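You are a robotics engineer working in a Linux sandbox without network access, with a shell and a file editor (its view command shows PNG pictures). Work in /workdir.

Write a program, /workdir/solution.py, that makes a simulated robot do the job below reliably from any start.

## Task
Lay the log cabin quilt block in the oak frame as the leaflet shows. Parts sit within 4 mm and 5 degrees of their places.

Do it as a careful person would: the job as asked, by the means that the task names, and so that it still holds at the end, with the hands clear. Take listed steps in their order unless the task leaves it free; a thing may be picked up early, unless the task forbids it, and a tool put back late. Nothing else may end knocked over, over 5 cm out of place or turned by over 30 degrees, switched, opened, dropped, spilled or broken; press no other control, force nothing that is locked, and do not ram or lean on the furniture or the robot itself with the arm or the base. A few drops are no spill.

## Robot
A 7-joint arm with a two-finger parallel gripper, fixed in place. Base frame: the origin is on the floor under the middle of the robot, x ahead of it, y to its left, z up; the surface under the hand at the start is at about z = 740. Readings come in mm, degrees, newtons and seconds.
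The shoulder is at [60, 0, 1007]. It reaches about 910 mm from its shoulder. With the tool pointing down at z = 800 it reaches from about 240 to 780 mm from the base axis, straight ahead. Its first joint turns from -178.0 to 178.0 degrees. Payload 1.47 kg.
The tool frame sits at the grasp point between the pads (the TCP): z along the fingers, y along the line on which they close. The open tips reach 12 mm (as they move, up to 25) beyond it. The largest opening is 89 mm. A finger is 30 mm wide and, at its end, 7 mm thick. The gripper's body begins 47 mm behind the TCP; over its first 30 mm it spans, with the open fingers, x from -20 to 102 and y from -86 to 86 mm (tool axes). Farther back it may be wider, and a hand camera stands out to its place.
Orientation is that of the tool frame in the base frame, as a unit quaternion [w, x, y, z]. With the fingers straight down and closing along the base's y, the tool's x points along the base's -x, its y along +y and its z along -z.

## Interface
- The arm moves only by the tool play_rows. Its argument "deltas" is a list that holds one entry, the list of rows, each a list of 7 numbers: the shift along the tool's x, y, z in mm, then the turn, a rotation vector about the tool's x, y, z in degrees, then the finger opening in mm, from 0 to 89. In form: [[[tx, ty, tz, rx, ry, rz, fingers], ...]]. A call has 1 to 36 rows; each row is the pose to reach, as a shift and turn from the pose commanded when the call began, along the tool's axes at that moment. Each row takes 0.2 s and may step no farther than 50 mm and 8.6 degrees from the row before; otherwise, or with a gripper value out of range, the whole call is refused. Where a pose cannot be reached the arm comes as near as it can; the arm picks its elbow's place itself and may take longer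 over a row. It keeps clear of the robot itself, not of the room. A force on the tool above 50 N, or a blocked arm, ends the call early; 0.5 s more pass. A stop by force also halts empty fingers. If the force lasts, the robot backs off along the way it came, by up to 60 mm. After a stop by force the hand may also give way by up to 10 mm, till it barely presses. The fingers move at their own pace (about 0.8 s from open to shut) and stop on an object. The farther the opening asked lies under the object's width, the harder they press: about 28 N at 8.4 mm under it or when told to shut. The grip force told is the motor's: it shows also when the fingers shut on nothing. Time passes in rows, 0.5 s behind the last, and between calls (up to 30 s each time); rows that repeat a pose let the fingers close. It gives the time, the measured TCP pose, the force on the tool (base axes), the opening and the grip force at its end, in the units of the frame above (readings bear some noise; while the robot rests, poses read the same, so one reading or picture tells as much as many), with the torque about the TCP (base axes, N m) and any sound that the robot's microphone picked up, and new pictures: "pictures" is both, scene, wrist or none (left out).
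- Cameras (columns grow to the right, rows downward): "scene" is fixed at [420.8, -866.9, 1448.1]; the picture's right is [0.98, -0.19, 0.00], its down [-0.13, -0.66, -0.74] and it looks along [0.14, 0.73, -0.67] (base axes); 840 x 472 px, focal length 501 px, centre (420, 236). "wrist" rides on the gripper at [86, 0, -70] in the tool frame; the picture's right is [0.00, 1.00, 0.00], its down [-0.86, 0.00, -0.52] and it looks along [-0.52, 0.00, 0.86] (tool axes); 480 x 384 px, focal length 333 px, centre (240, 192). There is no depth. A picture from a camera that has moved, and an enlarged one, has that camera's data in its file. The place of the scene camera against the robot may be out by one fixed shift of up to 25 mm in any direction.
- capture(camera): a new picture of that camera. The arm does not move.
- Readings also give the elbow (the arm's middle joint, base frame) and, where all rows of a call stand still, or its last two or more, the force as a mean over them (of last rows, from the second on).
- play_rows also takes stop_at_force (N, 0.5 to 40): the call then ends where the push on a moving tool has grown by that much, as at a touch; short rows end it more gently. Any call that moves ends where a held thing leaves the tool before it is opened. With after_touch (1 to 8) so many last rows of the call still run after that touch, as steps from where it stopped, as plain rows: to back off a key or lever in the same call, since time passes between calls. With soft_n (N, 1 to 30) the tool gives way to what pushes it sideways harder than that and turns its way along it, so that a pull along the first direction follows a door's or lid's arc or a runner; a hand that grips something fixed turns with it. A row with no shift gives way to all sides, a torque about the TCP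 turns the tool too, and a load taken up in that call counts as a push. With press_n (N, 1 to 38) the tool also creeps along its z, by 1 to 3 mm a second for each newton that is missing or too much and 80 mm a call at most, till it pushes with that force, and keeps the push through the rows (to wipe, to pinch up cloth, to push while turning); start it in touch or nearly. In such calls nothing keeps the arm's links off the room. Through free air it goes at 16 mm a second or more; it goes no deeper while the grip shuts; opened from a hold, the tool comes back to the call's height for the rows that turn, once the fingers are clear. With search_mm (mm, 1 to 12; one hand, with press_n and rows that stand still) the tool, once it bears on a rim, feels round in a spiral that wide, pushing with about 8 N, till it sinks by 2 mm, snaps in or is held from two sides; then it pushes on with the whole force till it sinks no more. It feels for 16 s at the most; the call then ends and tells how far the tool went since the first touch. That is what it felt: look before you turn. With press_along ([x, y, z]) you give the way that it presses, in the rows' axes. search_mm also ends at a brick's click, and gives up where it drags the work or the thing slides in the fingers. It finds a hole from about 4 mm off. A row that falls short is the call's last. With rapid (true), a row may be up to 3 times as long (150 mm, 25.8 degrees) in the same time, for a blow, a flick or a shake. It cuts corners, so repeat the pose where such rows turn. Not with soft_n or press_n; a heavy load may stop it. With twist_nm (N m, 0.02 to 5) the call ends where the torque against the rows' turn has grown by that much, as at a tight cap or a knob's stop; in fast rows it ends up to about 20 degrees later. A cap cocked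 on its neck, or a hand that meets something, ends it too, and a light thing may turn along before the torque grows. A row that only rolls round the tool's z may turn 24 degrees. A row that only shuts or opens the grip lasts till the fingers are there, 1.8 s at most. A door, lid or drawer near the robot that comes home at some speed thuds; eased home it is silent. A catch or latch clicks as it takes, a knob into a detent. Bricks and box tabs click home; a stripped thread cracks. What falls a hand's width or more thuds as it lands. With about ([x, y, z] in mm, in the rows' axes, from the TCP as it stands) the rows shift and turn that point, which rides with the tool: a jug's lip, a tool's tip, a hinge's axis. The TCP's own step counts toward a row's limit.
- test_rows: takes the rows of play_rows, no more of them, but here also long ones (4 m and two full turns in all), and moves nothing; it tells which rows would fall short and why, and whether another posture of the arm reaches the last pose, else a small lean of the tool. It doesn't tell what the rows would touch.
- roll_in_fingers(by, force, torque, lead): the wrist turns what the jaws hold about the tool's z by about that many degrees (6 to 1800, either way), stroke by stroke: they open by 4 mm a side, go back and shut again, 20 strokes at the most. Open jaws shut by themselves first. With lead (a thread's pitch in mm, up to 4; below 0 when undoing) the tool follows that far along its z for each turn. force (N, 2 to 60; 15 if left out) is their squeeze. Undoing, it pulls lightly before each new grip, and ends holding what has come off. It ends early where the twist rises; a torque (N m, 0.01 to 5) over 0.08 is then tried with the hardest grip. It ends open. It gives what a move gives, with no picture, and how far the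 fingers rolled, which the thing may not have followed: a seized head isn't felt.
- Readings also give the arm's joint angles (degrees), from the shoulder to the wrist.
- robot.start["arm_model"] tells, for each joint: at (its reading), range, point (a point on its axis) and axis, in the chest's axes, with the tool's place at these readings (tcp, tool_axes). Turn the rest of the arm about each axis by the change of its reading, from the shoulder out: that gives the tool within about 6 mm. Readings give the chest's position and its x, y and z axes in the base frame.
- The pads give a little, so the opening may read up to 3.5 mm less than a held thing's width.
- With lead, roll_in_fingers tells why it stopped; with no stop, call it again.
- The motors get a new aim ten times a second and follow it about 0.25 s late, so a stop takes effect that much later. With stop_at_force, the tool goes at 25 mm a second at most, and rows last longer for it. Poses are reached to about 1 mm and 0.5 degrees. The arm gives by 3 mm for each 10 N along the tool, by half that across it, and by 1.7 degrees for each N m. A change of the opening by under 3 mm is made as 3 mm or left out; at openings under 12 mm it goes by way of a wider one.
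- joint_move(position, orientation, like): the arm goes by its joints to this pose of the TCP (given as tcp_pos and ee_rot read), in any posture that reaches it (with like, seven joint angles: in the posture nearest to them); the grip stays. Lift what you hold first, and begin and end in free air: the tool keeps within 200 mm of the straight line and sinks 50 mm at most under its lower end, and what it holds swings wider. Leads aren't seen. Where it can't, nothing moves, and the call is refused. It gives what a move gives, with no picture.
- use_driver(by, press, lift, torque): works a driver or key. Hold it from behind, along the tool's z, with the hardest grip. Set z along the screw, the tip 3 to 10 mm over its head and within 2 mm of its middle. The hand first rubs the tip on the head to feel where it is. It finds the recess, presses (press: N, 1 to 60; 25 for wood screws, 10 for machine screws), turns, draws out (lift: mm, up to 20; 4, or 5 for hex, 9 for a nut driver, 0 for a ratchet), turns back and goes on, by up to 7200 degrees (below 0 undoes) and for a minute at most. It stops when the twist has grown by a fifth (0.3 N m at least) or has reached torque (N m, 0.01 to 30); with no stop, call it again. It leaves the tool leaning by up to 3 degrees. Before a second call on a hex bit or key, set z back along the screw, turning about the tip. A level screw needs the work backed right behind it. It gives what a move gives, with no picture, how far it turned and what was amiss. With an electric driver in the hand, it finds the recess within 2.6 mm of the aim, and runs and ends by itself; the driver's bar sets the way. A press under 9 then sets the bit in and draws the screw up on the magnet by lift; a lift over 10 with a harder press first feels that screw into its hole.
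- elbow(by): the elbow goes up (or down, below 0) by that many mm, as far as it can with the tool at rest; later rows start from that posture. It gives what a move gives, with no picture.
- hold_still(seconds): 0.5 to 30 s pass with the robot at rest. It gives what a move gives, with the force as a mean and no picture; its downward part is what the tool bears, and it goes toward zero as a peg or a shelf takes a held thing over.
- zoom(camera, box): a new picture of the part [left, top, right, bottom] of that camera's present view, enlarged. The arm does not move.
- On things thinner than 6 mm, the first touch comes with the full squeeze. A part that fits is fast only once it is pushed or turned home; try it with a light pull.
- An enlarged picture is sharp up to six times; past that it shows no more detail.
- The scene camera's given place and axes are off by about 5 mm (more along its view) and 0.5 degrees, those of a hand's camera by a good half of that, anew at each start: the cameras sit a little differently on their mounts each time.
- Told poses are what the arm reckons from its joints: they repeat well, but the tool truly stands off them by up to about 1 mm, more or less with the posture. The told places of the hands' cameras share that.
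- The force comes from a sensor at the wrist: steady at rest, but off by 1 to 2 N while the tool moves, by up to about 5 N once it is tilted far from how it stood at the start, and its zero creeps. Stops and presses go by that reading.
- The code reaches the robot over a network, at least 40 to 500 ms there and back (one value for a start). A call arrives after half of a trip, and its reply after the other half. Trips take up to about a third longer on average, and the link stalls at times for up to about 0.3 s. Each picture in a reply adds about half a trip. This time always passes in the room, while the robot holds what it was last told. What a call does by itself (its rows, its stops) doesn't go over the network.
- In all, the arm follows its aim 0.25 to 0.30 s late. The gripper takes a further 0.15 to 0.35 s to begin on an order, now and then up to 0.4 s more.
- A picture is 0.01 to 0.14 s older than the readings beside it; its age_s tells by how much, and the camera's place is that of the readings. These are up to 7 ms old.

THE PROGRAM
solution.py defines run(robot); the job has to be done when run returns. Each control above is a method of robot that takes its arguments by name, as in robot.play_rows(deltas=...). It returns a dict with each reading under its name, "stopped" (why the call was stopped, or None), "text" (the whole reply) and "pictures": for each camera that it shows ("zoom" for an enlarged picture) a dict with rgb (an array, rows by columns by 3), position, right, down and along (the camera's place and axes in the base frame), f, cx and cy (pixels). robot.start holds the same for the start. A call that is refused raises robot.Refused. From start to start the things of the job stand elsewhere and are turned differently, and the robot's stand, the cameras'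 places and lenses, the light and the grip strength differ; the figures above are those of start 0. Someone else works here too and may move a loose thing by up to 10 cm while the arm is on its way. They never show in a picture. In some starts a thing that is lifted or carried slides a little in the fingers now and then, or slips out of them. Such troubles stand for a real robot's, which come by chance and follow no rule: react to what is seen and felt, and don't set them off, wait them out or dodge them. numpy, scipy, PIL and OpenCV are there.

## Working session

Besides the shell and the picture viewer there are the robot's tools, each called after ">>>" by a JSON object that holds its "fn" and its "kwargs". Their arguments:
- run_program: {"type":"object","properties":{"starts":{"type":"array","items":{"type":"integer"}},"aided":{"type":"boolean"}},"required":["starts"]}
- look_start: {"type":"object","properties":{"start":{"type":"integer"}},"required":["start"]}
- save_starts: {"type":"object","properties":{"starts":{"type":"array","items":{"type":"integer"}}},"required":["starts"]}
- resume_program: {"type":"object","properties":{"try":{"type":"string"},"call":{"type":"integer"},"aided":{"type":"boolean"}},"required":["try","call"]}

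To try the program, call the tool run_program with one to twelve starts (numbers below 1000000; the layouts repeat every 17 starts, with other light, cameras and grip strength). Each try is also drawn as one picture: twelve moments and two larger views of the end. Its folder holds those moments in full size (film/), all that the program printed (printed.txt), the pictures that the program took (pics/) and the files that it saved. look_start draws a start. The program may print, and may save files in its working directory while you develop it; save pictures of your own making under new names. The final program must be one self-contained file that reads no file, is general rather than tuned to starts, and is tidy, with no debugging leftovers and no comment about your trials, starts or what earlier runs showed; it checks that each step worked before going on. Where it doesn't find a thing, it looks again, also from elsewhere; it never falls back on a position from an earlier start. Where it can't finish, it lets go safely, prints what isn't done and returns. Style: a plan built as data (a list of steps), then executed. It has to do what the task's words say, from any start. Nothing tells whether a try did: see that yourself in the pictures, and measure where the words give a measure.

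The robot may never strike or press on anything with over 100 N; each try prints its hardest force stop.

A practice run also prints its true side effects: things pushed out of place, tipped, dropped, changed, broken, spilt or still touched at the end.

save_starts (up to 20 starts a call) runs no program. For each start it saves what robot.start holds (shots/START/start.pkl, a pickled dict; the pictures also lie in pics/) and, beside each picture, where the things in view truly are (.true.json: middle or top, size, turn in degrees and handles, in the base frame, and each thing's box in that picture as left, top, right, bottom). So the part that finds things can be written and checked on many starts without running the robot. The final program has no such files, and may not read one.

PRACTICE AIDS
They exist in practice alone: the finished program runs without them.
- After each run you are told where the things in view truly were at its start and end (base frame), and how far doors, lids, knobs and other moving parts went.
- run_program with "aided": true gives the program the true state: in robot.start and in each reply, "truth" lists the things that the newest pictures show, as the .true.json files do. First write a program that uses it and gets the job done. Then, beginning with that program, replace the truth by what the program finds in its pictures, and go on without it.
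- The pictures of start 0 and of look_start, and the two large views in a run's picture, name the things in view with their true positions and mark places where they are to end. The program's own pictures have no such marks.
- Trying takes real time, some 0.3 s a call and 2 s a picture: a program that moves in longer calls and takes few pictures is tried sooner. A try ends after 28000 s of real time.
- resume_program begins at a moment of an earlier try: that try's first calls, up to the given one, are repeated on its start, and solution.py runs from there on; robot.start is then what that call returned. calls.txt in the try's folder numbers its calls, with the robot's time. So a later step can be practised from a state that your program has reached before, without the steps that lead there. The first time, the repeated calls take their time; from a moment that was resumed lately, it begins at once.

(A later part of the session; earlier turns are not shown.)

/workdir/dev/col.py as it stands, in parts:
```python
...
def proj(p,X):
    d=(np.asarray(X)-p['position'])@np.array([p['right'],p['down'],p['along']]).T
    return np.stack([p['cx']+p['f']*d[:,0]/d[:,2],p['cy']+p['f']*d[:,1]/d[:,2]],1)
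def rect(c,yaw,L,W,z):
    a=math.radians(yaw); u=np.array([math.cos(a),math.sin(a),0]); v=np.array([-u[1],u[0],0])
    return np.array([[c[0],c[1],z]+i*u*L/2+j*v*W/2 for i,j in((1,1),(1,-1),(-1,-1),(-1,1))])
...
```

```bash
cd /workdir; cat > dev/col2.py <<'EOF'
import pickle,numpy as np,glob,cv2,math,collections
from scipy.optimize import minimize
from PIL import Image, ImageDraw
exec(open('dev/col.py').read().split('def feat')[0])
data=[]
for fn in sorted(glob.glob('runs/006_start*/log.pkl'))+['runs/005_start0/log.pkl']:
    L=pickle.load(open(fn,'rb')); S=collections.defaultdict(list)
    for l in L[1:53]:
        p=l['pictures'].get('wrist')
        if p is None: continue
        F=cv2.GaussianBlur(p['rgb'].astype('f4'),(0,0),1.2)
        yy,xx=np.mgrid[:384,:480]; free=~((yy>235)&((xx<125)|(xx>355))) if l['grip_width']>85 else yy<210
        tab=free.copy(); masks={}
        m=np.zeros(F.shape[:2],'u1'); cv2.fillPoly(m,[proj(p,rect([630,-100],0,212,212,760)).round().astype('i4')],1); fr=(m>0)&free
        cv2.fillPoly(m,[proj(p,rect([630,-100],0,260,260,760)).round().astype('i4')],1); tab&=m==0
        for t in l['truth']:
            if t['name'] in('leaflet','oak frame') or t['tilt']: continue
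            m=np.zeros(F.shape[:2],'u1'); cv2.fillPoly(m,[proj(p,rect(t['centre'],t['yaw'],t['size'][0]-18,t['size'][1]-15,t['centre'][2]+8)).round().astype('i4')],1)
            masks[t['name']]=(m>0)&free; big=cv2.dilate(m,np.ones((25,25)))==0; tab&=big; fr&=big
        if l['tag']!='survey': tab[:]=False
        if l['tag'] not in('survey','cal'): fr[:]=False
        tab&=yy>90
        for n,m in list(masks.items())+[('table',tab),('frame',fr)]:
            if m.sum()>30:
                k=n.split()[-2] if ' ' in n else n
                v=F[m]; S[k].append(v[np.random.choice(len(v),20 if ' ' in n else 150)])
    data.append({k:np.concatenate(v) for k,v in S.items()})
def feat(x,q):
    y=np.log(x+q[0])-q[1]*np.log(1-x/q[2])+q[3]*x/255
    return np.stack([y[:,0]-y[:,1],y[:,2]-y[:,1]],1)
def allf(q):
    o=collections.defaultdict(list)
    for S in data:
        ref=np.median(feat(S['table'],q),0)
        for k,v in S.items(): o[k].append(feat(v,q)-ref)
    return {k:np.concatenate(v) for k,v in o.items()}
def cost(q):
    if q[0]<0 or q[2]<262: return 9e9
    o=allf(q); c={k:np.median(v,0) for k,v in o.items()}; t=0
    for a,b in (('table','frame'),('frame','orange'),('table','white'),('white','pink'),('table','yellow'),('table','pink'),('orange','red'),('white','blue')):
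        d=c[b]-c[a]; n=np.linalg.norm(d); d/=n
        s=[np.diff(np.percentile(o[k]@d,[10,90]))[0] for k in (a,b)]; t+=((s[0]+s[1])/n)**2
    return t
print(cost([6,0,300,0])); r=minimize(cost,[10,0.2,280,0.3],method='Nelder-Mead',options=dict(maxfev=400)); print(r.x,r.fun)
for q in ([20,0.2,275,0],[30,.3,275,0],[15,0.15,270,0],[10,0.3,290,0],[20,0.3,290,0]): print(q,cost(q))
o=allf(r.x)
im=Image.new('RGB',(1100,700),(90,90,90)); d=ImageDraw.Draw(im)
col=dict(table=(200,180,140),frame=(60,30,0),red='red',yellow='yellow',teal='cyan',white='white',green='green',pink='pink',blue='blue',orange='orange')
sc=450/np.linalg.norm(np.median(o['red'],0))
for k in col:
    v=o[k]; print(k,np.median(v,0).round(2),np.percentile(v,3,0).round(2),np.percentile(v,97,0).round(2))
    for a,b in v: d.point((500+a*sc,430-b*sc),col[k])
im.save('/tmp/a.png')
EOF
python3 dev/col2.py
```

```text
4.968161750527963
[1.20982897e+01 2.53578447e-01 2.88106598e+02 1.72265708e-01] 2.2562859637707042
[20, 0.2, 275, 0] 2.2800947541907095
[30, 0.3, 275, 0] 2.9843008708524392
[15, 0.15, 270, 0] 2.42629154541316
[10, 0.3, 290, 0] 2.3131843512758845
[20, 0.3, 290, 0] 2.290125526210732
table [0. 0.] [-0.04 -0.05] [0.04 0.05]
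frame [ 0.14 -0.06] [ 0.09 -0.14] [0.2  0.01]
red [1.05 0.28] [0.94 0.22] [1.16 0.3 ]
yellow [ 0.02 -0.56] [-0.04 -0.63] [ 0.07 -0.39]
teal [-0.97  0.39] [-1.09  0.3 ] [-0.65  0.42]
white [-0.15  0.25] [-0.19 -0.01] [0.01 0.31]
green [-0.63 -0.27] [-0.68 -0.33] [-0.48 -0.2 ]
pink [0.26 0.42] [0.14 0.27] [0.35 0.45]
blue [-0.47  0.87] [-0.56  0.57] [-0.18  0.92]
orange [ 0.53 -0.25] [ 0.39 -0.31] [ 0.59 -0.15]
```

View /tmp/a.png

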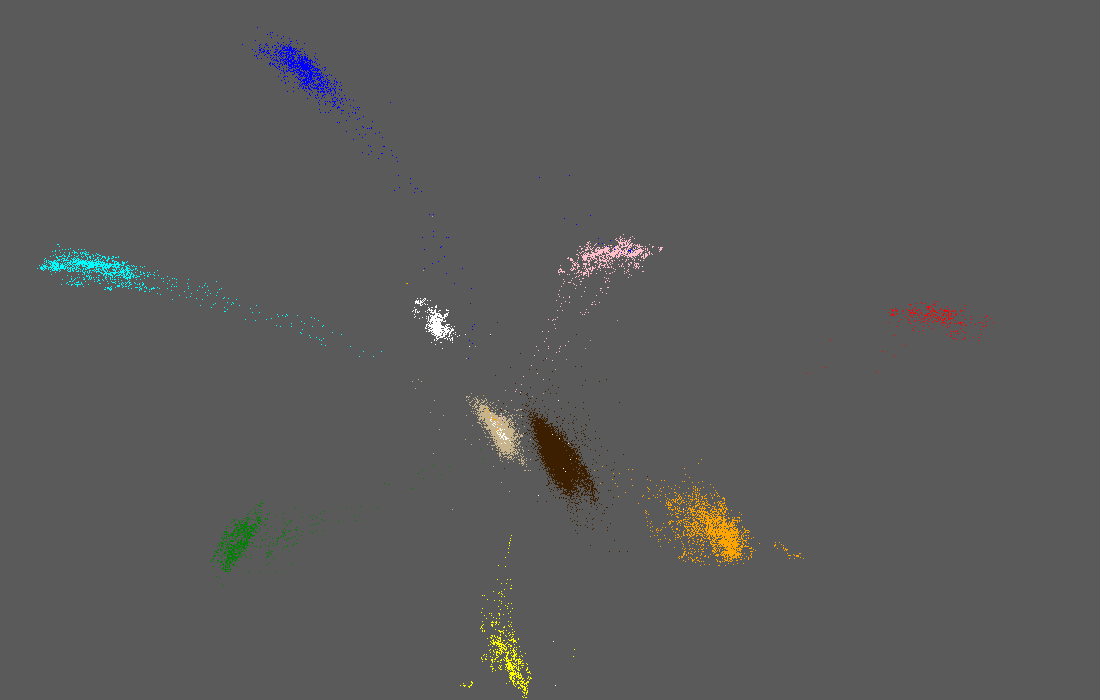

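```bash
cd /workdir && ls -la . dev runs shots | head -100 && cat dev/proto.py
```

```text
.:
total 36
drwxr-xr-x  7 agent agent 4096 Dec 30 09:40 .
drwxr-xr-x 22 root  root  4096 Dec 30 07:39 ..
drwxr-xr-x  2 agent agent 4096 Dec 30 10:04 dev
drwxr-xr-x  2 agent agent 4096 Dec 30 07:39 pics
drwxr-xr-x 30 agent agent 4096 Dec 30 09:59 runs
drwxr-xr-x 19 agent agent 4096 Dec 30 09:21 shots
-rw-r--r--  1 agent agent 4545 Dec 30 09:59 solution.py
drwxr-xr-x  3 agent agent 4096 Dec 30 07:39 start0

dev:
total 32
drwxr-xr-x 2 agent agent 4096 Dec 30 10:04 .
drwxr-xr-x 7 agent agent 4096 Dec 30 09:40 ..
-rw-r--r-- 1 agent agent 1850 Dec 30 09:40 base0.py
-rw-r--r-- 1 agent agent 2426 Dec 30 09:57 col.py
-rw-r--r-- 1 agent agent 3104 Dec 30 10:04 col2.py
-rw-r--r-- 1 agent agent 6972 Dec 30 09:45 proto.py
-rw-r--r-- 1 agent agent 2346 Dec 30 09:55 t1.py

runs:
total 120
drwxr-xr-x 30 agent agent 4096 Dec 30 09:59 .
drwxr-xr-x  7 agent agent 4096 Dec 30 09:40 ..
drwxr-xr-x  4 agent agent 4096 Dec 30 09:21 002_start0
drwxr-xr-x  4 agent agent 4096 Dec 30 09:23 003_start0
drwxr-xr-x  4 agent agent 4096 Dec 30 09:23 003_start1
drwxr-xr-x  4 agent agent 4096 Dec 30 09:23 003_start10
drwxr-xr-x  4 agent agent 4096 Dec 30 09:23 003_start11
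drwxr-xr-x  4 agent agent 4096 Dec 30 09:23 003_start2
drwxr-xr-x  4 agent agent 4096 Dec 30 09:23 003_start3
drwxr-xr-x  4 agent agent 4096 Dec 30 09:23 003_start4
drwxr-xr-x  4 agent agent 4096 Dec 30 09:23 003_start5
drwxr-xr-x  4 agent agent 4096 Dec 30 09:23 003_start6
drwxr-xr-x  4 agent agent 4096 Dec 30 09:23 003_start7
drwxr-xr-x  4 agent agent 4096 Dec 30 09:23 003_start8
drwxr-xr-x  4 agent agent 4096 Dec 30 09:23 003_start9
drwxr-xr-x  4 agent agent 4096 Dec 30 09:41 004_start0
drwxr-xr-x  4 agent agent 4096 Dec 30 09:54 005_start0
drwxr-xr-x  4 agent agent 4096 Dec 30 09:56 006_start1
drwxr-xr-x  4 agent agent 4096 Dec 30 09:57 006_start10
drwxr-xr-x  4 agent agent 4096 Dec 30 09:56 006_start13
drwxr-xr-x  4 agent agent 4096 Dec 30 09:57 006_start15
drwxr-xr-x  4 agent agent 4096 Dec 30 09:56 006_start16
drwxr-xr-x  4 agent agent 4096 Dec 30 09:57 006_start2
drwxr-xr-x  4 agent agent 4096 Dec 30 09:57 006_start3
drwxr-xr-x  4 agent agent 4096 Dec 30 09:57 006_start4
drwxr-xr-x  4 agent agent 4096 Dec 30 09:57 006_start6
drwxr-xr-x  4 agent agent 4096 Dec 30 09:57 006_start7
drwxr-xr-x  4 agent agent 4096 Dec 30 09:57 006_start8
drwxr-xr-x  4 agent agent 4096 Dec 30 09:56 006_start9
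drwxr-xr-x  4 agent agent 4096 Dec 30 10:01 007_start0

shots:
total 76
drwxr-xr-x 19 agent agent 4096 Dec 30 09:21 .
drwxr-xr-x  7 agent agent 4096 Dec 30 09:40 ..
drwxr-xr-x  3 agent agent 4096 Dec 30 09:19 0
drwxr-xr-x  3 agent agent 4096 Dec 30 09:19 1
drwxr-xr-x  3 agent agent 4096 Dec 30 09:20 10
drwxr-xr-x  3 agent agent 4096 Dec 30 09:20 11
drwxr-xr-x  3 agent agent 4096 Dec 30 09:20 12
drwxr-xr-x  3 agent agent 4096 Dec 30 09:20 13
drwxr-xr-x  3 agent agent 4096 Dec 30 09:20 14
drwxr-xr-x  3 agent agent 4096 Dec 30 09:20 15
drwxr-xr-x  3 agent agent 4096 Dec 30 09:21 16
drwxr-xr-x  3 agent agent 4096 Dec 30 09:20 2
drwxr-xr-x  3 agent agent 4096 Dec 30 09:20 3
drwxr-xr-x  3 agent agent 4096 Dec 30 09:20 4
drwxr-xr-x  3 agent agent 4096 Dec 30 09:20 5
drwxr-xr-x  3 agent agent 4096 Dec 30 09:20 6
drwxr-xr-x  3 agent agent 4096 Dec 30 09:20 7
drwxr-xr-x  3 agent agent 4096 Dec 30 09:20 8
drwxr-xr-x  3 agent agent 4096 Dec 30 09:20 9
import numpy as np, pickle, math
from scipy.spatial.transform import Rotation as Rot
def axes(yaw, tilt=0.0):
    c,s=math.cos(math.radians(yaw)),math.sin(math.radians(yaw))
    R=np.array([[c,s,0],[s,-c,0],[0,0,-1.0]])
    return R@Rot.from_euler('y',tilt,degrees=True).as_matrix()
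def q2R(q): return Rot.from_quat([q[1],q[2],q[3],q[0]]).as_matrix()
def R2q(R):
    q=Rot.from_matrix(R).as_quat(); return [float(q[3]),float(q[0]),float(q[1]),float(q[2])]
def unit(a): return np.array([math.cos(math.radians(a)),math.sin(math.radians(a)),0])
class Arm:
    def __init__(s,robot):
        s.r=robot; s.last=robot.start; s.g=89; s.log=[]; s.T={}; s.note(robot.start,'start')
    def note(s,r,tag):
        for t in r.get('truth') or []: s.T[t['name']]=t
        if r.get('pictures'): s.log.append(dict(tag=tag,**{k:v for k,v in r.items() if k!='text'}))
    def show(s,tag):
        l=s.last; e=Rot.from_matrix(s.R.T@q2R(l['ee_rot'])).as_rotvec(degrees=True)
        print('  ',tag,l['time_s'],l['tcp_pos'],'dp',np.round(np.array(l['tcp_pos'])-s.p,1),'dR',e.round(1),'F',l['contact_force'],'w',l['grip_width'],l['finger_force'],(l['stopped'] or '')[:110])
    def jm(s,p,yaw,tilt):
        j=math.degrees(math.atan2(p[1],p[0]-60))
        s.last=s.r.joint_move(position=[float(v) for v in p],orientation=R2q(axes(yaw,tilt)),like=[j,-10,0,110,0,90,j-yaw]); s.p=np.array(p,float); s.a=np.array([yaw,tilt],float); s.R=axes(*s.a)
    def go(s,p=None,yaw=None,tilt=None,g=None,step=40,hold=0,pics=None,**kw):
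        p=s.p if p is None else np.array(p,float); a=np.array([s.a[0] if yaw is None else yaw, s.a[1] if tilt is None else tilt],float)
        if g is not None: s.g=g
        n=max(1,math.ceil(np.linalg.norm(p-s.p)/step),math.ceil(np.linalg.norm(a-s.a)/8))
        if n+hold>36 or abs(a[0]-s.a[0])>160:
            s.go((p+s.p)/2,*((a+s.a)/2),step=step,**kw)
            if s.last['stopped']: return s.last
            return s.go(p,*a,step=step,hold=hold,pics=pics,**kw)
        rows=[[*map(float,s.R.T@(p-s.p)*k/n),*map(float,Rot.from_matrix(s.R.T@axes(*(s.a+(a-s.a)*k/n))).as_rotvec(degrees=True)),float(s.g)] for k in range(1,n+1)]
        rows+= [rows[-1]]*hold
        if pics: kw['pictures']='wrist'
        s.last=s.r.play_rows(deltas=[rows],**kw); s.note(s.last,pics)
        k=1.0
        if s.last['stopped']:
            d=p-s.p
            if d@d>0: k=(np.array(s.last['tcp_pos'])-s.p)@d/(d@d)
            if 'changed by as much' not in s.last['stopped']: print('STOP',s.last['time_s'],s.last['stopped'])
        s.p=s.p+(p-s.p)*k; s.a=s.a+(a-s.a)*k; s.R=axes(*s.a)
        return s.last
    def zoom(s,box,tag):
        r=s.r.zoom(camera='wrist',box=box); r={**s.last,**r}; s.note(r,tag)
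PLAN=[('long orange strip',180,0,80,90),('short orange strip',160,80,-10,0),('long blue strip',160,-10,-80,90),('short blue strip',140,-80,0,0),
('long pink strip',140,0,60,90),('short pink strip',120,60,-10,0),('long green strip',120,-10,-60,90),('short green strip',100,-60,0,0),
('long white strip',100,0,40,90),('short white strip',80,40,-10,0),('long teal strip',80,-10,-40,90),('short teal strip',60,-40,0,0),
('long yellow strip',60,0,20,90),('short yellow strip',40,20,-10,0),('red square',40,-10,-10,0)]
OUT=[(1,0),(0,-1),(-1,0),(0,1)]
def run(robot):
    a=Arm(robot)
    try: job(a,robot)
    finally: pickle.dump(a.log,open('log.pkl','wb'))
def job(a,robot):
    a.jm([600,-100,1090],0,31); a.go(pics='survey'); a.show('s')
    a.go([600,-380,1090],pics='survey'); a.go([600,220,1090],pics='survey')
    f=a.T['oak frame']; print(f)
    C=np.array([f['centre'][0]-18,f['centre'][1],0.])
    for yaw in (90,0,-90):
        a.go(C+unit(yaw)*30+[0,0,930],yaw,0,pics='cal'); a.show('cal')
    a.go(C+[-30,0,960],0,25,pics='cal')
    a.go(C+[0,0,860],0,0,pics='cal')
    for i,(name,L,u,v,yaw) in enumerate(PLAN):
        print(name)
        for attempt in range(4):
            t=a.T[name]; c=np.array(t['centre']); W=40 if i==14 else 20
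            r=math.hypot(c[0]-60,c[1]); off=max(0,L/2-70)
            if r+off>712:
                gp=c-unit(t['yaw'])*(L/2-20); r=math.hypot(gp[0]-60,gp[1])
                tilt=float(np.interp(r,[660,780,815,840],[5,25,35,45]))
                z=744+25*math.cos(math.radians(tilt))+15*math.sin(math.radians(tilt))
                gp=gp-unit(t['yaw'])*(25*math.sin(math.radians(tilt))-15*math.cos(math.radians(tilt))*0.5)
                a.go([*gp[:2],z+70],t['yaw'],tilt,g=60,pics='near '+name); a.show('far hover %.0f'%tilt)
                if np.linalg.norm(np.array(a.T[name]['centre'])-c)>3: print('MOVED',c,a.T[name]); continue
                a.go([*gp[:2],z+25],g=33); a.go([*gp[:2],z],step=5,stop_at_force=5); a.show('down')
                a.go(g=0); a.show('shut'); a.go([*gp[:2],z+40],step=20,pics='held '+name); a.show('lift'); print('   ',a.T[name])
                a.go([400,-140,z+40],0,step=30,pics='held '+name); a.show('carry'); print('   ',a.T[name])
                a.go([400,-140,z+6],step=10); a.go([400,-140,z-4],step=1.5,stop_at_force=2); a.show('put')
                a.go(g=33); a.go([400,-140,840],pics='put'); continue
            gp=c+unit(t['yaw'])*off
            a.go([*gp[:2],840],t['yaw'],0,g=75,pics='near '+name)
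            if np.linalg.norm(np.array(a.T[name]['centre'])-c)>3: print('MOVED',c,a.T[name]); continue
            z=769 if i<14 else 772.5
            a.go([*gp[:2],790],g=W+13); a.go([*gp[:2],z],step=5,stop_at_force=5); a.show('down')
            a.go(g=0); a.show('shut')
            a.go([*gp[:2],810],step=20,pics='held '+name); a.show('lift'); print('   ',a.T[name]['centre'],a.T[name]['yaw'],a.T[name]['tilt'])
            if a.last['grip_width']<10: a.go([*gp[:2],860],g=89,pics='lost'); continue
            out=np.array([*OUT[i%4],0])*(i<14)
            tg=C+[v,-u,0]-out*11
            a.go(tg+unit(yaw)*off+[0,0,810],yaw,step=30,pics='held '+name); a.show('carry'); print('   ',a.T[name]['centre'],a.T[name]['yaw'],a.T[name]['tilt'])
            if a.last['grip_width']<10: a.go(a.p+[0,0,100],g=89,pics='lost'); print(a.T[name]); continue
            a.go([*a.p[:2],z+31],step=10,pics='hover '+name); a.show('hover')
            a.zoom([120,0,360,192] if L>100 else [120,100,360,292],'hoverzoom '+name)
            e=(np.array(a.T[name]['centre'])-tg)@unit(yaw)
            if abs(e)>1.5: print('SHIFT',e); a.go(a.p-unit(yaw)*e)
            a.go([*a.p[:2],z+8],step=1.5,stop_at_force=2); a.show('set, want %.1f'%(z+12))
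            a.go(g=W+4); a.go([*a.p[:2],802],step=10)
            if i<14:
                q=tg-out*21; a.go([*q[:2],802],g=0); a.go([*q[:2],783],step=5,stop_at_force=3); a.show('behind')
                a.go(a.p+out*22,step=1.5,stop_at_force=4); a.show('pushed'); a.go(a.p-out*3); a.go([*a.p[:2],802])
            a.go(C+[0,0,880],0,g=89,pics='laid '+name); print('   ',a.T[name]['centre'],a.T[name]['yaw'],a.T[name]['tilt'],'want',C+[v,-u,0])
            break
    a.go(C+[-30,0,930],0,31,pics='end'); a.zoom([60,0,420,288],'endzoom')
```

```bash
cd /workdir && cat dev/t1.py && cat dev/col2.py
```

```text
import pickle,numpy as np,cv2,math
from scipy.optimize import least_squares
from scipy.spatial.transform import Rotation as Rot
from scipy.ndimage import map_coordinates
from PIL import Image
L=pickle.load(open('runs/005_start0/log.pkl','rb'))
def pic(i):
    p=L[i]['pictures']; return p.get('zoom') or p.get('wrist')
def proj(p,X,e):
    A=np.array([p['right'],p['down'],p['along']]).T
    d=((X-p['position'])@A-e[:3])@Rot.from_rotvec(e[3:6]).as_matrix()
    return np.stack([p['cx']+p['f']*d[:,0]/d[:,2],p['cy']+p['f']*d[:,1]/d[:,2]],1)
def model(x):
    cx,cy,yaw,ho,hi=x[:5]; out=[]
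    for h in (ho,hi):
        for k in range(4):
            a=yaw+k*math.pi/2; n=np.array([math.cos(a),math.sin(a),0]); t=np.array([-n[1],n[0],0])
            s=np.linspace(-60,60,25)
            out.append(np.array([cx,cy,760])+n*h+s[:,None]*t)
    return np.array(out)
ids=[1,4,5,6,7,8]
x=np.array([630,-100,0,110.5,90.5,0,0,0,0,0,0.])
for rng in (7,4,2.5,2):
    obs=[]
    for i in ids:
        p=pic(i); im=cv2.GaussianBlur(np.log(p['rgb'].astype('f4').mean(2)+10),(0,0),0.6)
        M=model(x)
        for k in range(8):
            uv=proj(p,M[k],x[5:]); t=uv[-1]-uv[0]; t/=np.linalg.norm(t); n=np.array([-t[1],t[0]])
            s=np.arange(-rng,rng+.01,.1); P=uv[:,None]+s[None,:,None]*n
            v=cv2.GaussianBlur(p['rgb'].astype('f4').mean(2),(0,0),0.7)
            v=map_coordinates(v,[P[...,1]-.5,P[...,0]-.5],order=3,mode='nearest')
            g=np.abs(np.gradient(v,axis=1)); j=g.argmax(1)
            ok=(j>0)&(j<len(s)-1)&(uv[:,0]>5)&(uv[:,0]<475)&(uv[:,1]>5)&(uv[:,1]<379)
            obs.append((i,k,ok,n,uv@n+s[j]))
    def res(x):
        M=model(x); return np.concatenate([(proj(pic(i),M[k],x[5:])@n-d)[ok] for i,k,ok,n,d in obs])
    r=least_squares(res,x,loss='cauchy',f_scale=0.4,x_scale=[1,1,.01,1,1,1,1,1,.01,.01,.01]); x=r.x
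    print(x[:5].round(2),x[5:8].round(2),np.degrees(x[8:]).round(2),np.median(np.abs(r.fun)))
M=model(x)
for i in ids: print(i,[round(float(np.median((proj(pic(i),M[k],x[5:])@n-d)[ok])),2) if ok.sum()>5 else None for ii,k,ok,n,d in obs if ii==i])
np.save('/tmp/e.npy',x)
im=np.hstack([pic(30)['rgb'],pic(36)['rgb']])
Image.fromarray(np.vstack([im,np.hstack([pic(52)['rgb'],pic(51)['rgb']])])).resize((1440,1152),Image.BICUBIC).save('/tmp/a.png')
print({k:v for k,v in pic(13).items() if k!='rgb'})
import pickle,numpy as np,glob,cv2,math,collections
from scipy.optimize import minimize
from PIL import Image, ImageDraw
exec(open('dev/col.py').read().split('def feat')[0])
data=[]
for fn in sorted(glob.glob('runs/006_start*/log.pkl'))+['runs/005_start0/log.pkl']:
    L=pickle.load(open(fn,'rb')); S=collections.defaultdict(list)
    for l in L[1:53]:
        p=l['pictures'].get('wrist')
        if p is None: continue
        F=cv2.GaussianBlur(p['rgb'].astype('f4'),(0,0),1.2)
        yy,xx=np.mgrid[:384,:480]; free=~((yy>235)&((xx<125)|(xx>355))) if l['grip_width']>85 else yy<210
        tab=free.copy(); masks={}
        m=np.zeros(F.shape[:2],'u1'); cv2.fillPoly(m,[proj(p,rect([630,-100],0,212,212,760)).round().astype('i4')],1); fr=(m>0)&free
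        cv2.fillPoly(m,[proj(p,rect([630,-100],0,260,260,760)).round().astype('i4')],1); tab&=m==0
        for t in l['truth']:
            if t['name'] in('leaflet','oak frame') or t['tilt']: continue
            m=np.zeros(F.shape[:2],'u1'); cv2.fillPoly(m,[proj(p,rect(t['centre'],t['yaw'],t['size'][0]-18,t['size'][1]-15,t['centre'][2]+8)).round().astype('i4')],1)
            masks[t['name']]=(m>0)&free; big=cv2.dilate(m,np.ones((25,25)))==0; tab&=big; fr&=big
        if l['tag']!='survey': tab[:]=False
        if l['tag'] not in('survey','cal'): fr[:]=False
        tab&=yy>90
        for n,m in list(masks.items())+[('table',tab),('frame',fr)]:
            if m.sum()>30:
                k=n.split()[-2] if ' ' in n else n
                v=F[m]; S[k].append(v[np.random.choice(len(v),20 if ' ' in n else 150)])
    data.append({k:np.concatenate(v) for k,v in S.items()})
def feat(x,q):
    y=np.log(x+q[0])-q[1]*np.log(1-x/q[2])+q[3]*x/255
    return np.stack([y[:,0]-y[:,1],y[:,2]-y[:,1]],1)
def allf(q):
    o=collections.defaultdict(list)
    for S in data:
        ref=np.median(feat(S['table'],q),0)
        for k,v in S.items(): o[k].append(feat(v,q)-ref)
    return {k:np.concatenate(v) for k,v in o.items()}
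def cost(q):
    if q[0]<0 or q[2]<262: return 9e9
    o=allf(q); c={k:np.median(v,0) for k,v in o.items()}; t=0
    for a,b in (('table','frame'),('frame','orange'),('table','white'),('white','pink'),('table','yellow'),('table','pink'),('orange','red'),('white','blue')):
        d=c[b]-c[a]; n=np.linalg.norm(d); d/=n
        s=[np.diff(np.percentile(o[k]@d,[10,90]))[0] for k in (a,b)]; t+=((s[0]+s[1])/n)**2
    return t
print(cost([6,0,300,0])); r=minimize(cost,[10,0.2,280,0.3],method='Nelder-Mead',options=dict(maxfev=400)); print(r.x,r.fun)
for q in ([20,0.2,275,0],[30,.3,275,0],[15,0.15,270,0],[10,0.3,290,0],[20,0.3,290,0]): print(q,cost(q))
o=allf(r.x)
im=Image.new('RGB',(1100,700),(90,90,90)); d=ImageDraw.Draw(im)
col=dict(table=(200,180,140),frame=(60,30,0),red='red',yellow='yellow',teal='cyan',white='white',green='green',pink='pink',blue='blue',orange='orange')
sc=450/np.linalg.norm(np.median(o['red'],0))
for k in col:
    v=o[k]; print(k,np.median(v,0).round(2),np.percentile(v,3,0).round(2),np.percentile(v,97,0).round(2))
    for a,b in v: d.point((500+a*sc,430-b*sc),col[k])
im.save('/tmp/a.png')
```

```bash
cd /workdir && cat > /tmp/m.py <<'E'
import pickle,numpy as np
from PIL import Image
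L=pickle.load(open('runs/005_start0/log.pkl','rb'))
for i,l in enumerate(L[:64]): print(i,l['tag'],l['tcp_pos'],l['grip_width'],list(l['pictures']))
def pic(i):
    p=L[i]['pictures']; return (p.get('zoom') or p.get('wrist'))['rgb']
ids=[1,2,3,4,7,9,12,18,24]
ims=[np.array(Image.fromarray(pic(i)).resize((480,384))) for i in ids]
Image.fromarray(np.vstack([np.hstack(ims[k:k+3]) for k in (0,3,6)])).save('/tmp/a.png')
print(L[1]['truth'])
E
python3 /tmp/m.py
```

```text
0 start [382.1, -352.5, 980.7] 88.8 ['scene', 'wrist']
1 survey [599.9, -100.0, 1090.0] 88.8 ['wrist']
2 survey [600.6, -378.9, 1090.0] 88.8 ['wrist']
3 survey [600.2, 218.8, 1090.0] 88.8 ['wrist']
4 cal [629.6, -70.1, 929.9] 88.8 ['wrist']
5 cal [660.2, -99.4, 930.3] 88.8 ['wrist']
6 cal [629.9, -129.4, 930.2] 88.8 ['wrist']
7 cal [600.0, -100.1, 960.2] 88.8 ['wrist']
8 cal [629.8, -99.6, 860.4] 88.8 ['wrist']
9 near long orange strip [734.8, 65.4, 841.1] 74.9 ['wrist']
10 held long orange strip [734.7, 65.5, 810.7] 19.5 ['wrist']
11 held long orange strip [698.9, -79.7, 810.0] 19.5 ['wrist']
12 hover long orange strip [699.4, -79.9, 799.8] 19.5 ['wrist']
13 hoverzoom long orange strip [699.4, -79.9, 799.8] 19.5 ['zoom']
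14 laid long orange strip [630.0, -100.0, 879.5] 88.8 ['wrist']
15 near short orange strip [557.6, -279.0, 840.0] 74.9 ['wrist']
16 held short orange strip [557.3, -279.6, 810.3] 19.5 ['wrist']
17 held short orange strip [629.8, -169.4, 809.9] 19.5 ['wrist']
18 hover short orange strip [630.3, -168.7, 800.4] 19.5 ['wrist']
19 hoverzoom short orange strip [630.3, -168.7, 800.4] 19.5 ['zoom']
20 laid short orange strip [629.5, -98.8, 880.2] 88.8 ['wrist']
21 near long blue strip [686.8, 248.1, 840.9] 60.1 ['wrist']
22 held long blue strip [686.4, 249.9, 810.5] 20.1 ['wrist']
23 held long blue strip [400.0, -139.6, 811.0] 20.1 ['wrist']
24 put [399.3, -138.6, 839.9] 32.7 ['wrist']
25 near long blue strip [464.9, -138.4, 840.0] 75.2 ['wrist']
26 held long blue strip [464.9, -138.7, 810.5] 19.5 ['wrist']
27 held long blue strip [560.8, -78.9, 810.1] 19.5 ['wrist']
28 hover long blue strip [561.4, -79.2, 799.9] 19.5 ['wrist']
29 hoverzoom long blue strip [561.4, -79.2, 799.9] 19.5 ['zoom']
30 laid long blue strip [629.9, -99.3, 879.5] 88.4 ['wrist']
31 near short blue strip [555.3, 141.1, 840.0] 74.2 ['wrist']
32 held short blue strip [555.7, 141.2, 809.5] 19.5 ['wrist']
33 held short blue strip [629.2, -30.8, 809.4] 19.5 ['wrist']
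34 hover short blue strip [629.8, -30.6, 799.7] 19.5 ['wrist']
35 hoverzoom short blue strip [629.8, -30.6, 799.7] 19.5 ['zoom']
36 laid short blue strip [629.4, -101.9, 880.5] 67.3 ['wrist']
37 near long pink strip [622.8, -394.5, 841.0] 60.1 ['wrist']
38 held long pink strip [621.9, -393.7, 811.0] 20.1 ['wrist']
39 held long pink strip [399.3, -141.7, 811.0] 20.1 ['wrist']
40 put [398.9, -140.9, 840.1] 32.7 ['wrist']
41 near long pink strip [446.8, -144.1, 840.1] 75.2 ['wrist']
42 held long pink strip [446.2, -143.0, 810.1] 20.1 ['wrist']
43 held long pink strip [678.5, -101.6, 810.0] 19.5 ['wrist']
44 hover long pink strip [678.8, -101.6, 800.1] 19.5 ['wrist']
45 hoverzoom long pink strip [678.8, -101.6, 800.1] 19.5 ['zoom']
46 laid long pink strip [629.3, -101.7, 879.8] 88.8 ['wrist']
47 near short pink strip [503.8, -332.5, 839.9] 74.9 ['wrist']
48 held short pink strip [502.1, -333.8, 810.0] 19.5 ['wrist']
49 held short pink strip [619.3, -150.8, 809.6] 19.5 ['wrist']
50 hover short pink strip [619.4, -150.4, 799.6] 19.5 ['wrist']
51 hoverzoom short pink strip [619.4, -150.4, 799.6] 19.5 ['zoom']
52 laid short pink strip [629.2, -101.8, 880.4] 88.8 ['wrist']
53 near long green strip [697.0, -344.3, 842.3] 59.7 ['wrist']
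54 held long green strip [696.7, -344.4, 811.9] 20.1 ['wrist']
55 held long green strip [399.2, -141.7, 812.8] 19.5 ['wrist']
56 put [398.9, -141.1, 840.2] 32.7 ['wrist']
57 near long green strip [438.9, -143.0, 840.0] 75.2 ['wrist']
58 held long green strip [439.0, -142.4, 809.4] 19.5 ['wrist']
59 held long green strip [580.3, -91.2, 809.4] 19.5 ['wrist']
60 hover long green strip [580.4, -91.2, 801.6] 19.5 ['wrist']
61 hoverzoom long green strip [580.4, -91.2, 801.6] 19.5 ['zoom']
62 laid long green strip [629.2, -101.8, 880.2] 88.4 ['wrist']
63 near short green strip [595.2, 320.4, 840.6] 74.2 ['wrist']
[{'name': 'red square', 'centre': [546.0, -507.0, 748.0], 'size': [40.0, 40.0, 16.0], 'yaw': 26.0, 'tilt': 0, 'foot_top_z': [740.0, 756.0]}, {'name': 'short yellow strip', 'centre': [549.0, 207.0, 748.0], 'size': [40.0, 20.0, 16.0], 'yaw': 6.0, 'tilt': 0, 'foot_top_z': [740.0, 756.0]}, {'name': 'long yellow strip', 'centre': [573.0, -444.0, 748.0], 'size': [60.0, 20.0, 16.0], 'yaw': -12.0, 'tilt': 0, 'foot_top_z': [740.0, 756.0]}, {'name': 'short teal strip', 'centre': [545.0, 76.0, 748.0], 'size': [60.0, 20.0, 16.0], 'yaw': 25.0, 'tilt': 0, 'foot_top_z': [740.0, 756.0]}, {'name': 'long teal strip', 'centre': [692.0, -273.0, 748.0], 'size': [80.0, 20.0, 16.0], 'yaw': 24.0, 'tilt': 0, 'foot_top_z': [740.0, 756.0]}, {'name': 'short white strip', 'centre': [881.0, 185.0, 748.0], 'size': [80.0, 20.0, 16.0], 'yaw': -8.0, 'tilt': 0, 'foot_top_z': [740.0, 756.0]}, {'name': 'long white strip', 'centre': [700.0, 137.0, 748.0], 'size': [100.0, 20.0, 16.0], 'yaw': 0.0, 'tilt': 0, 'foot_top_z': [740.0, 756.0]}, {'name': 'short green strip', 'centre': [596.0, 322.0, 748.0], 'size': [100.0, 20.0, 16.0], 'yaw': 22.0, 'tilt': 0, 'foot_top_z': [740.0, 756.0]}, {'name': 'long green strip',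 'centre': [737.0, -345.0, 748.0], 'size': [120.0, 20.0, 16.0], 'yaw': -3.0, 'tilt': 0, 'foot_top_z': [740.0, 756.0]}, {'name': 'short pink strip', 'centre': [503.0, -332.0, 748.0], 'size': [120.0, 20.0, 16.0], 'yaw': -1.0, 'tilt': 0, 'foot_top_z': [740.0, 756.0]}, {'name': 'long pink strip', 'centre': [669.0, -394.0, 748.0], 'size': [140.0, 20.0, 16.0], 'yaw': -2.0, 'tilt': 0, 'foot_top_z': [740.0, 756.0]}, {'name': 'short blue strip', 'centre': [556.0, 141.0, 748.0], 'size': [140.0, 20.0, 16.0], 'yaw': -8.0, 'tilt': 0, 'foot_top_z': [740.0, 756.0]}, {'name': 'long blue strip', 'centre': [742.0, 249.0, 748.0], 'size': [160.0, 20.0, 16.0], 'yaw': 0.0, 'tilt': 0, 'foot_top_z': [740.0, 756.0]}, {'name': 'short orange strip', 'centre': [548.0, -277.0, 748.0], 'size': [160.0, 20.0, 16.0], 'yaw': -12.0, 'tilt': 0, 'foot_top_z': [740.0, 756.0]}, {'name': 'long orange strip', 'centre': [715.0, 61.0, 748.0], 'size': [180.0, 20.0, 16.0], 'yaw': 15.0, 'tilt': 0, 'foot_top_z': [740.0, 756.0]}, {'name': 'oak frame', 'centre': [648.0, -100.0, 750.0], 'size': [221.0, 256.0, 20.0], 'yaw': -90.0, 'tilt': 0, 'foot_top_z': [740.0, 760.0]}]
```

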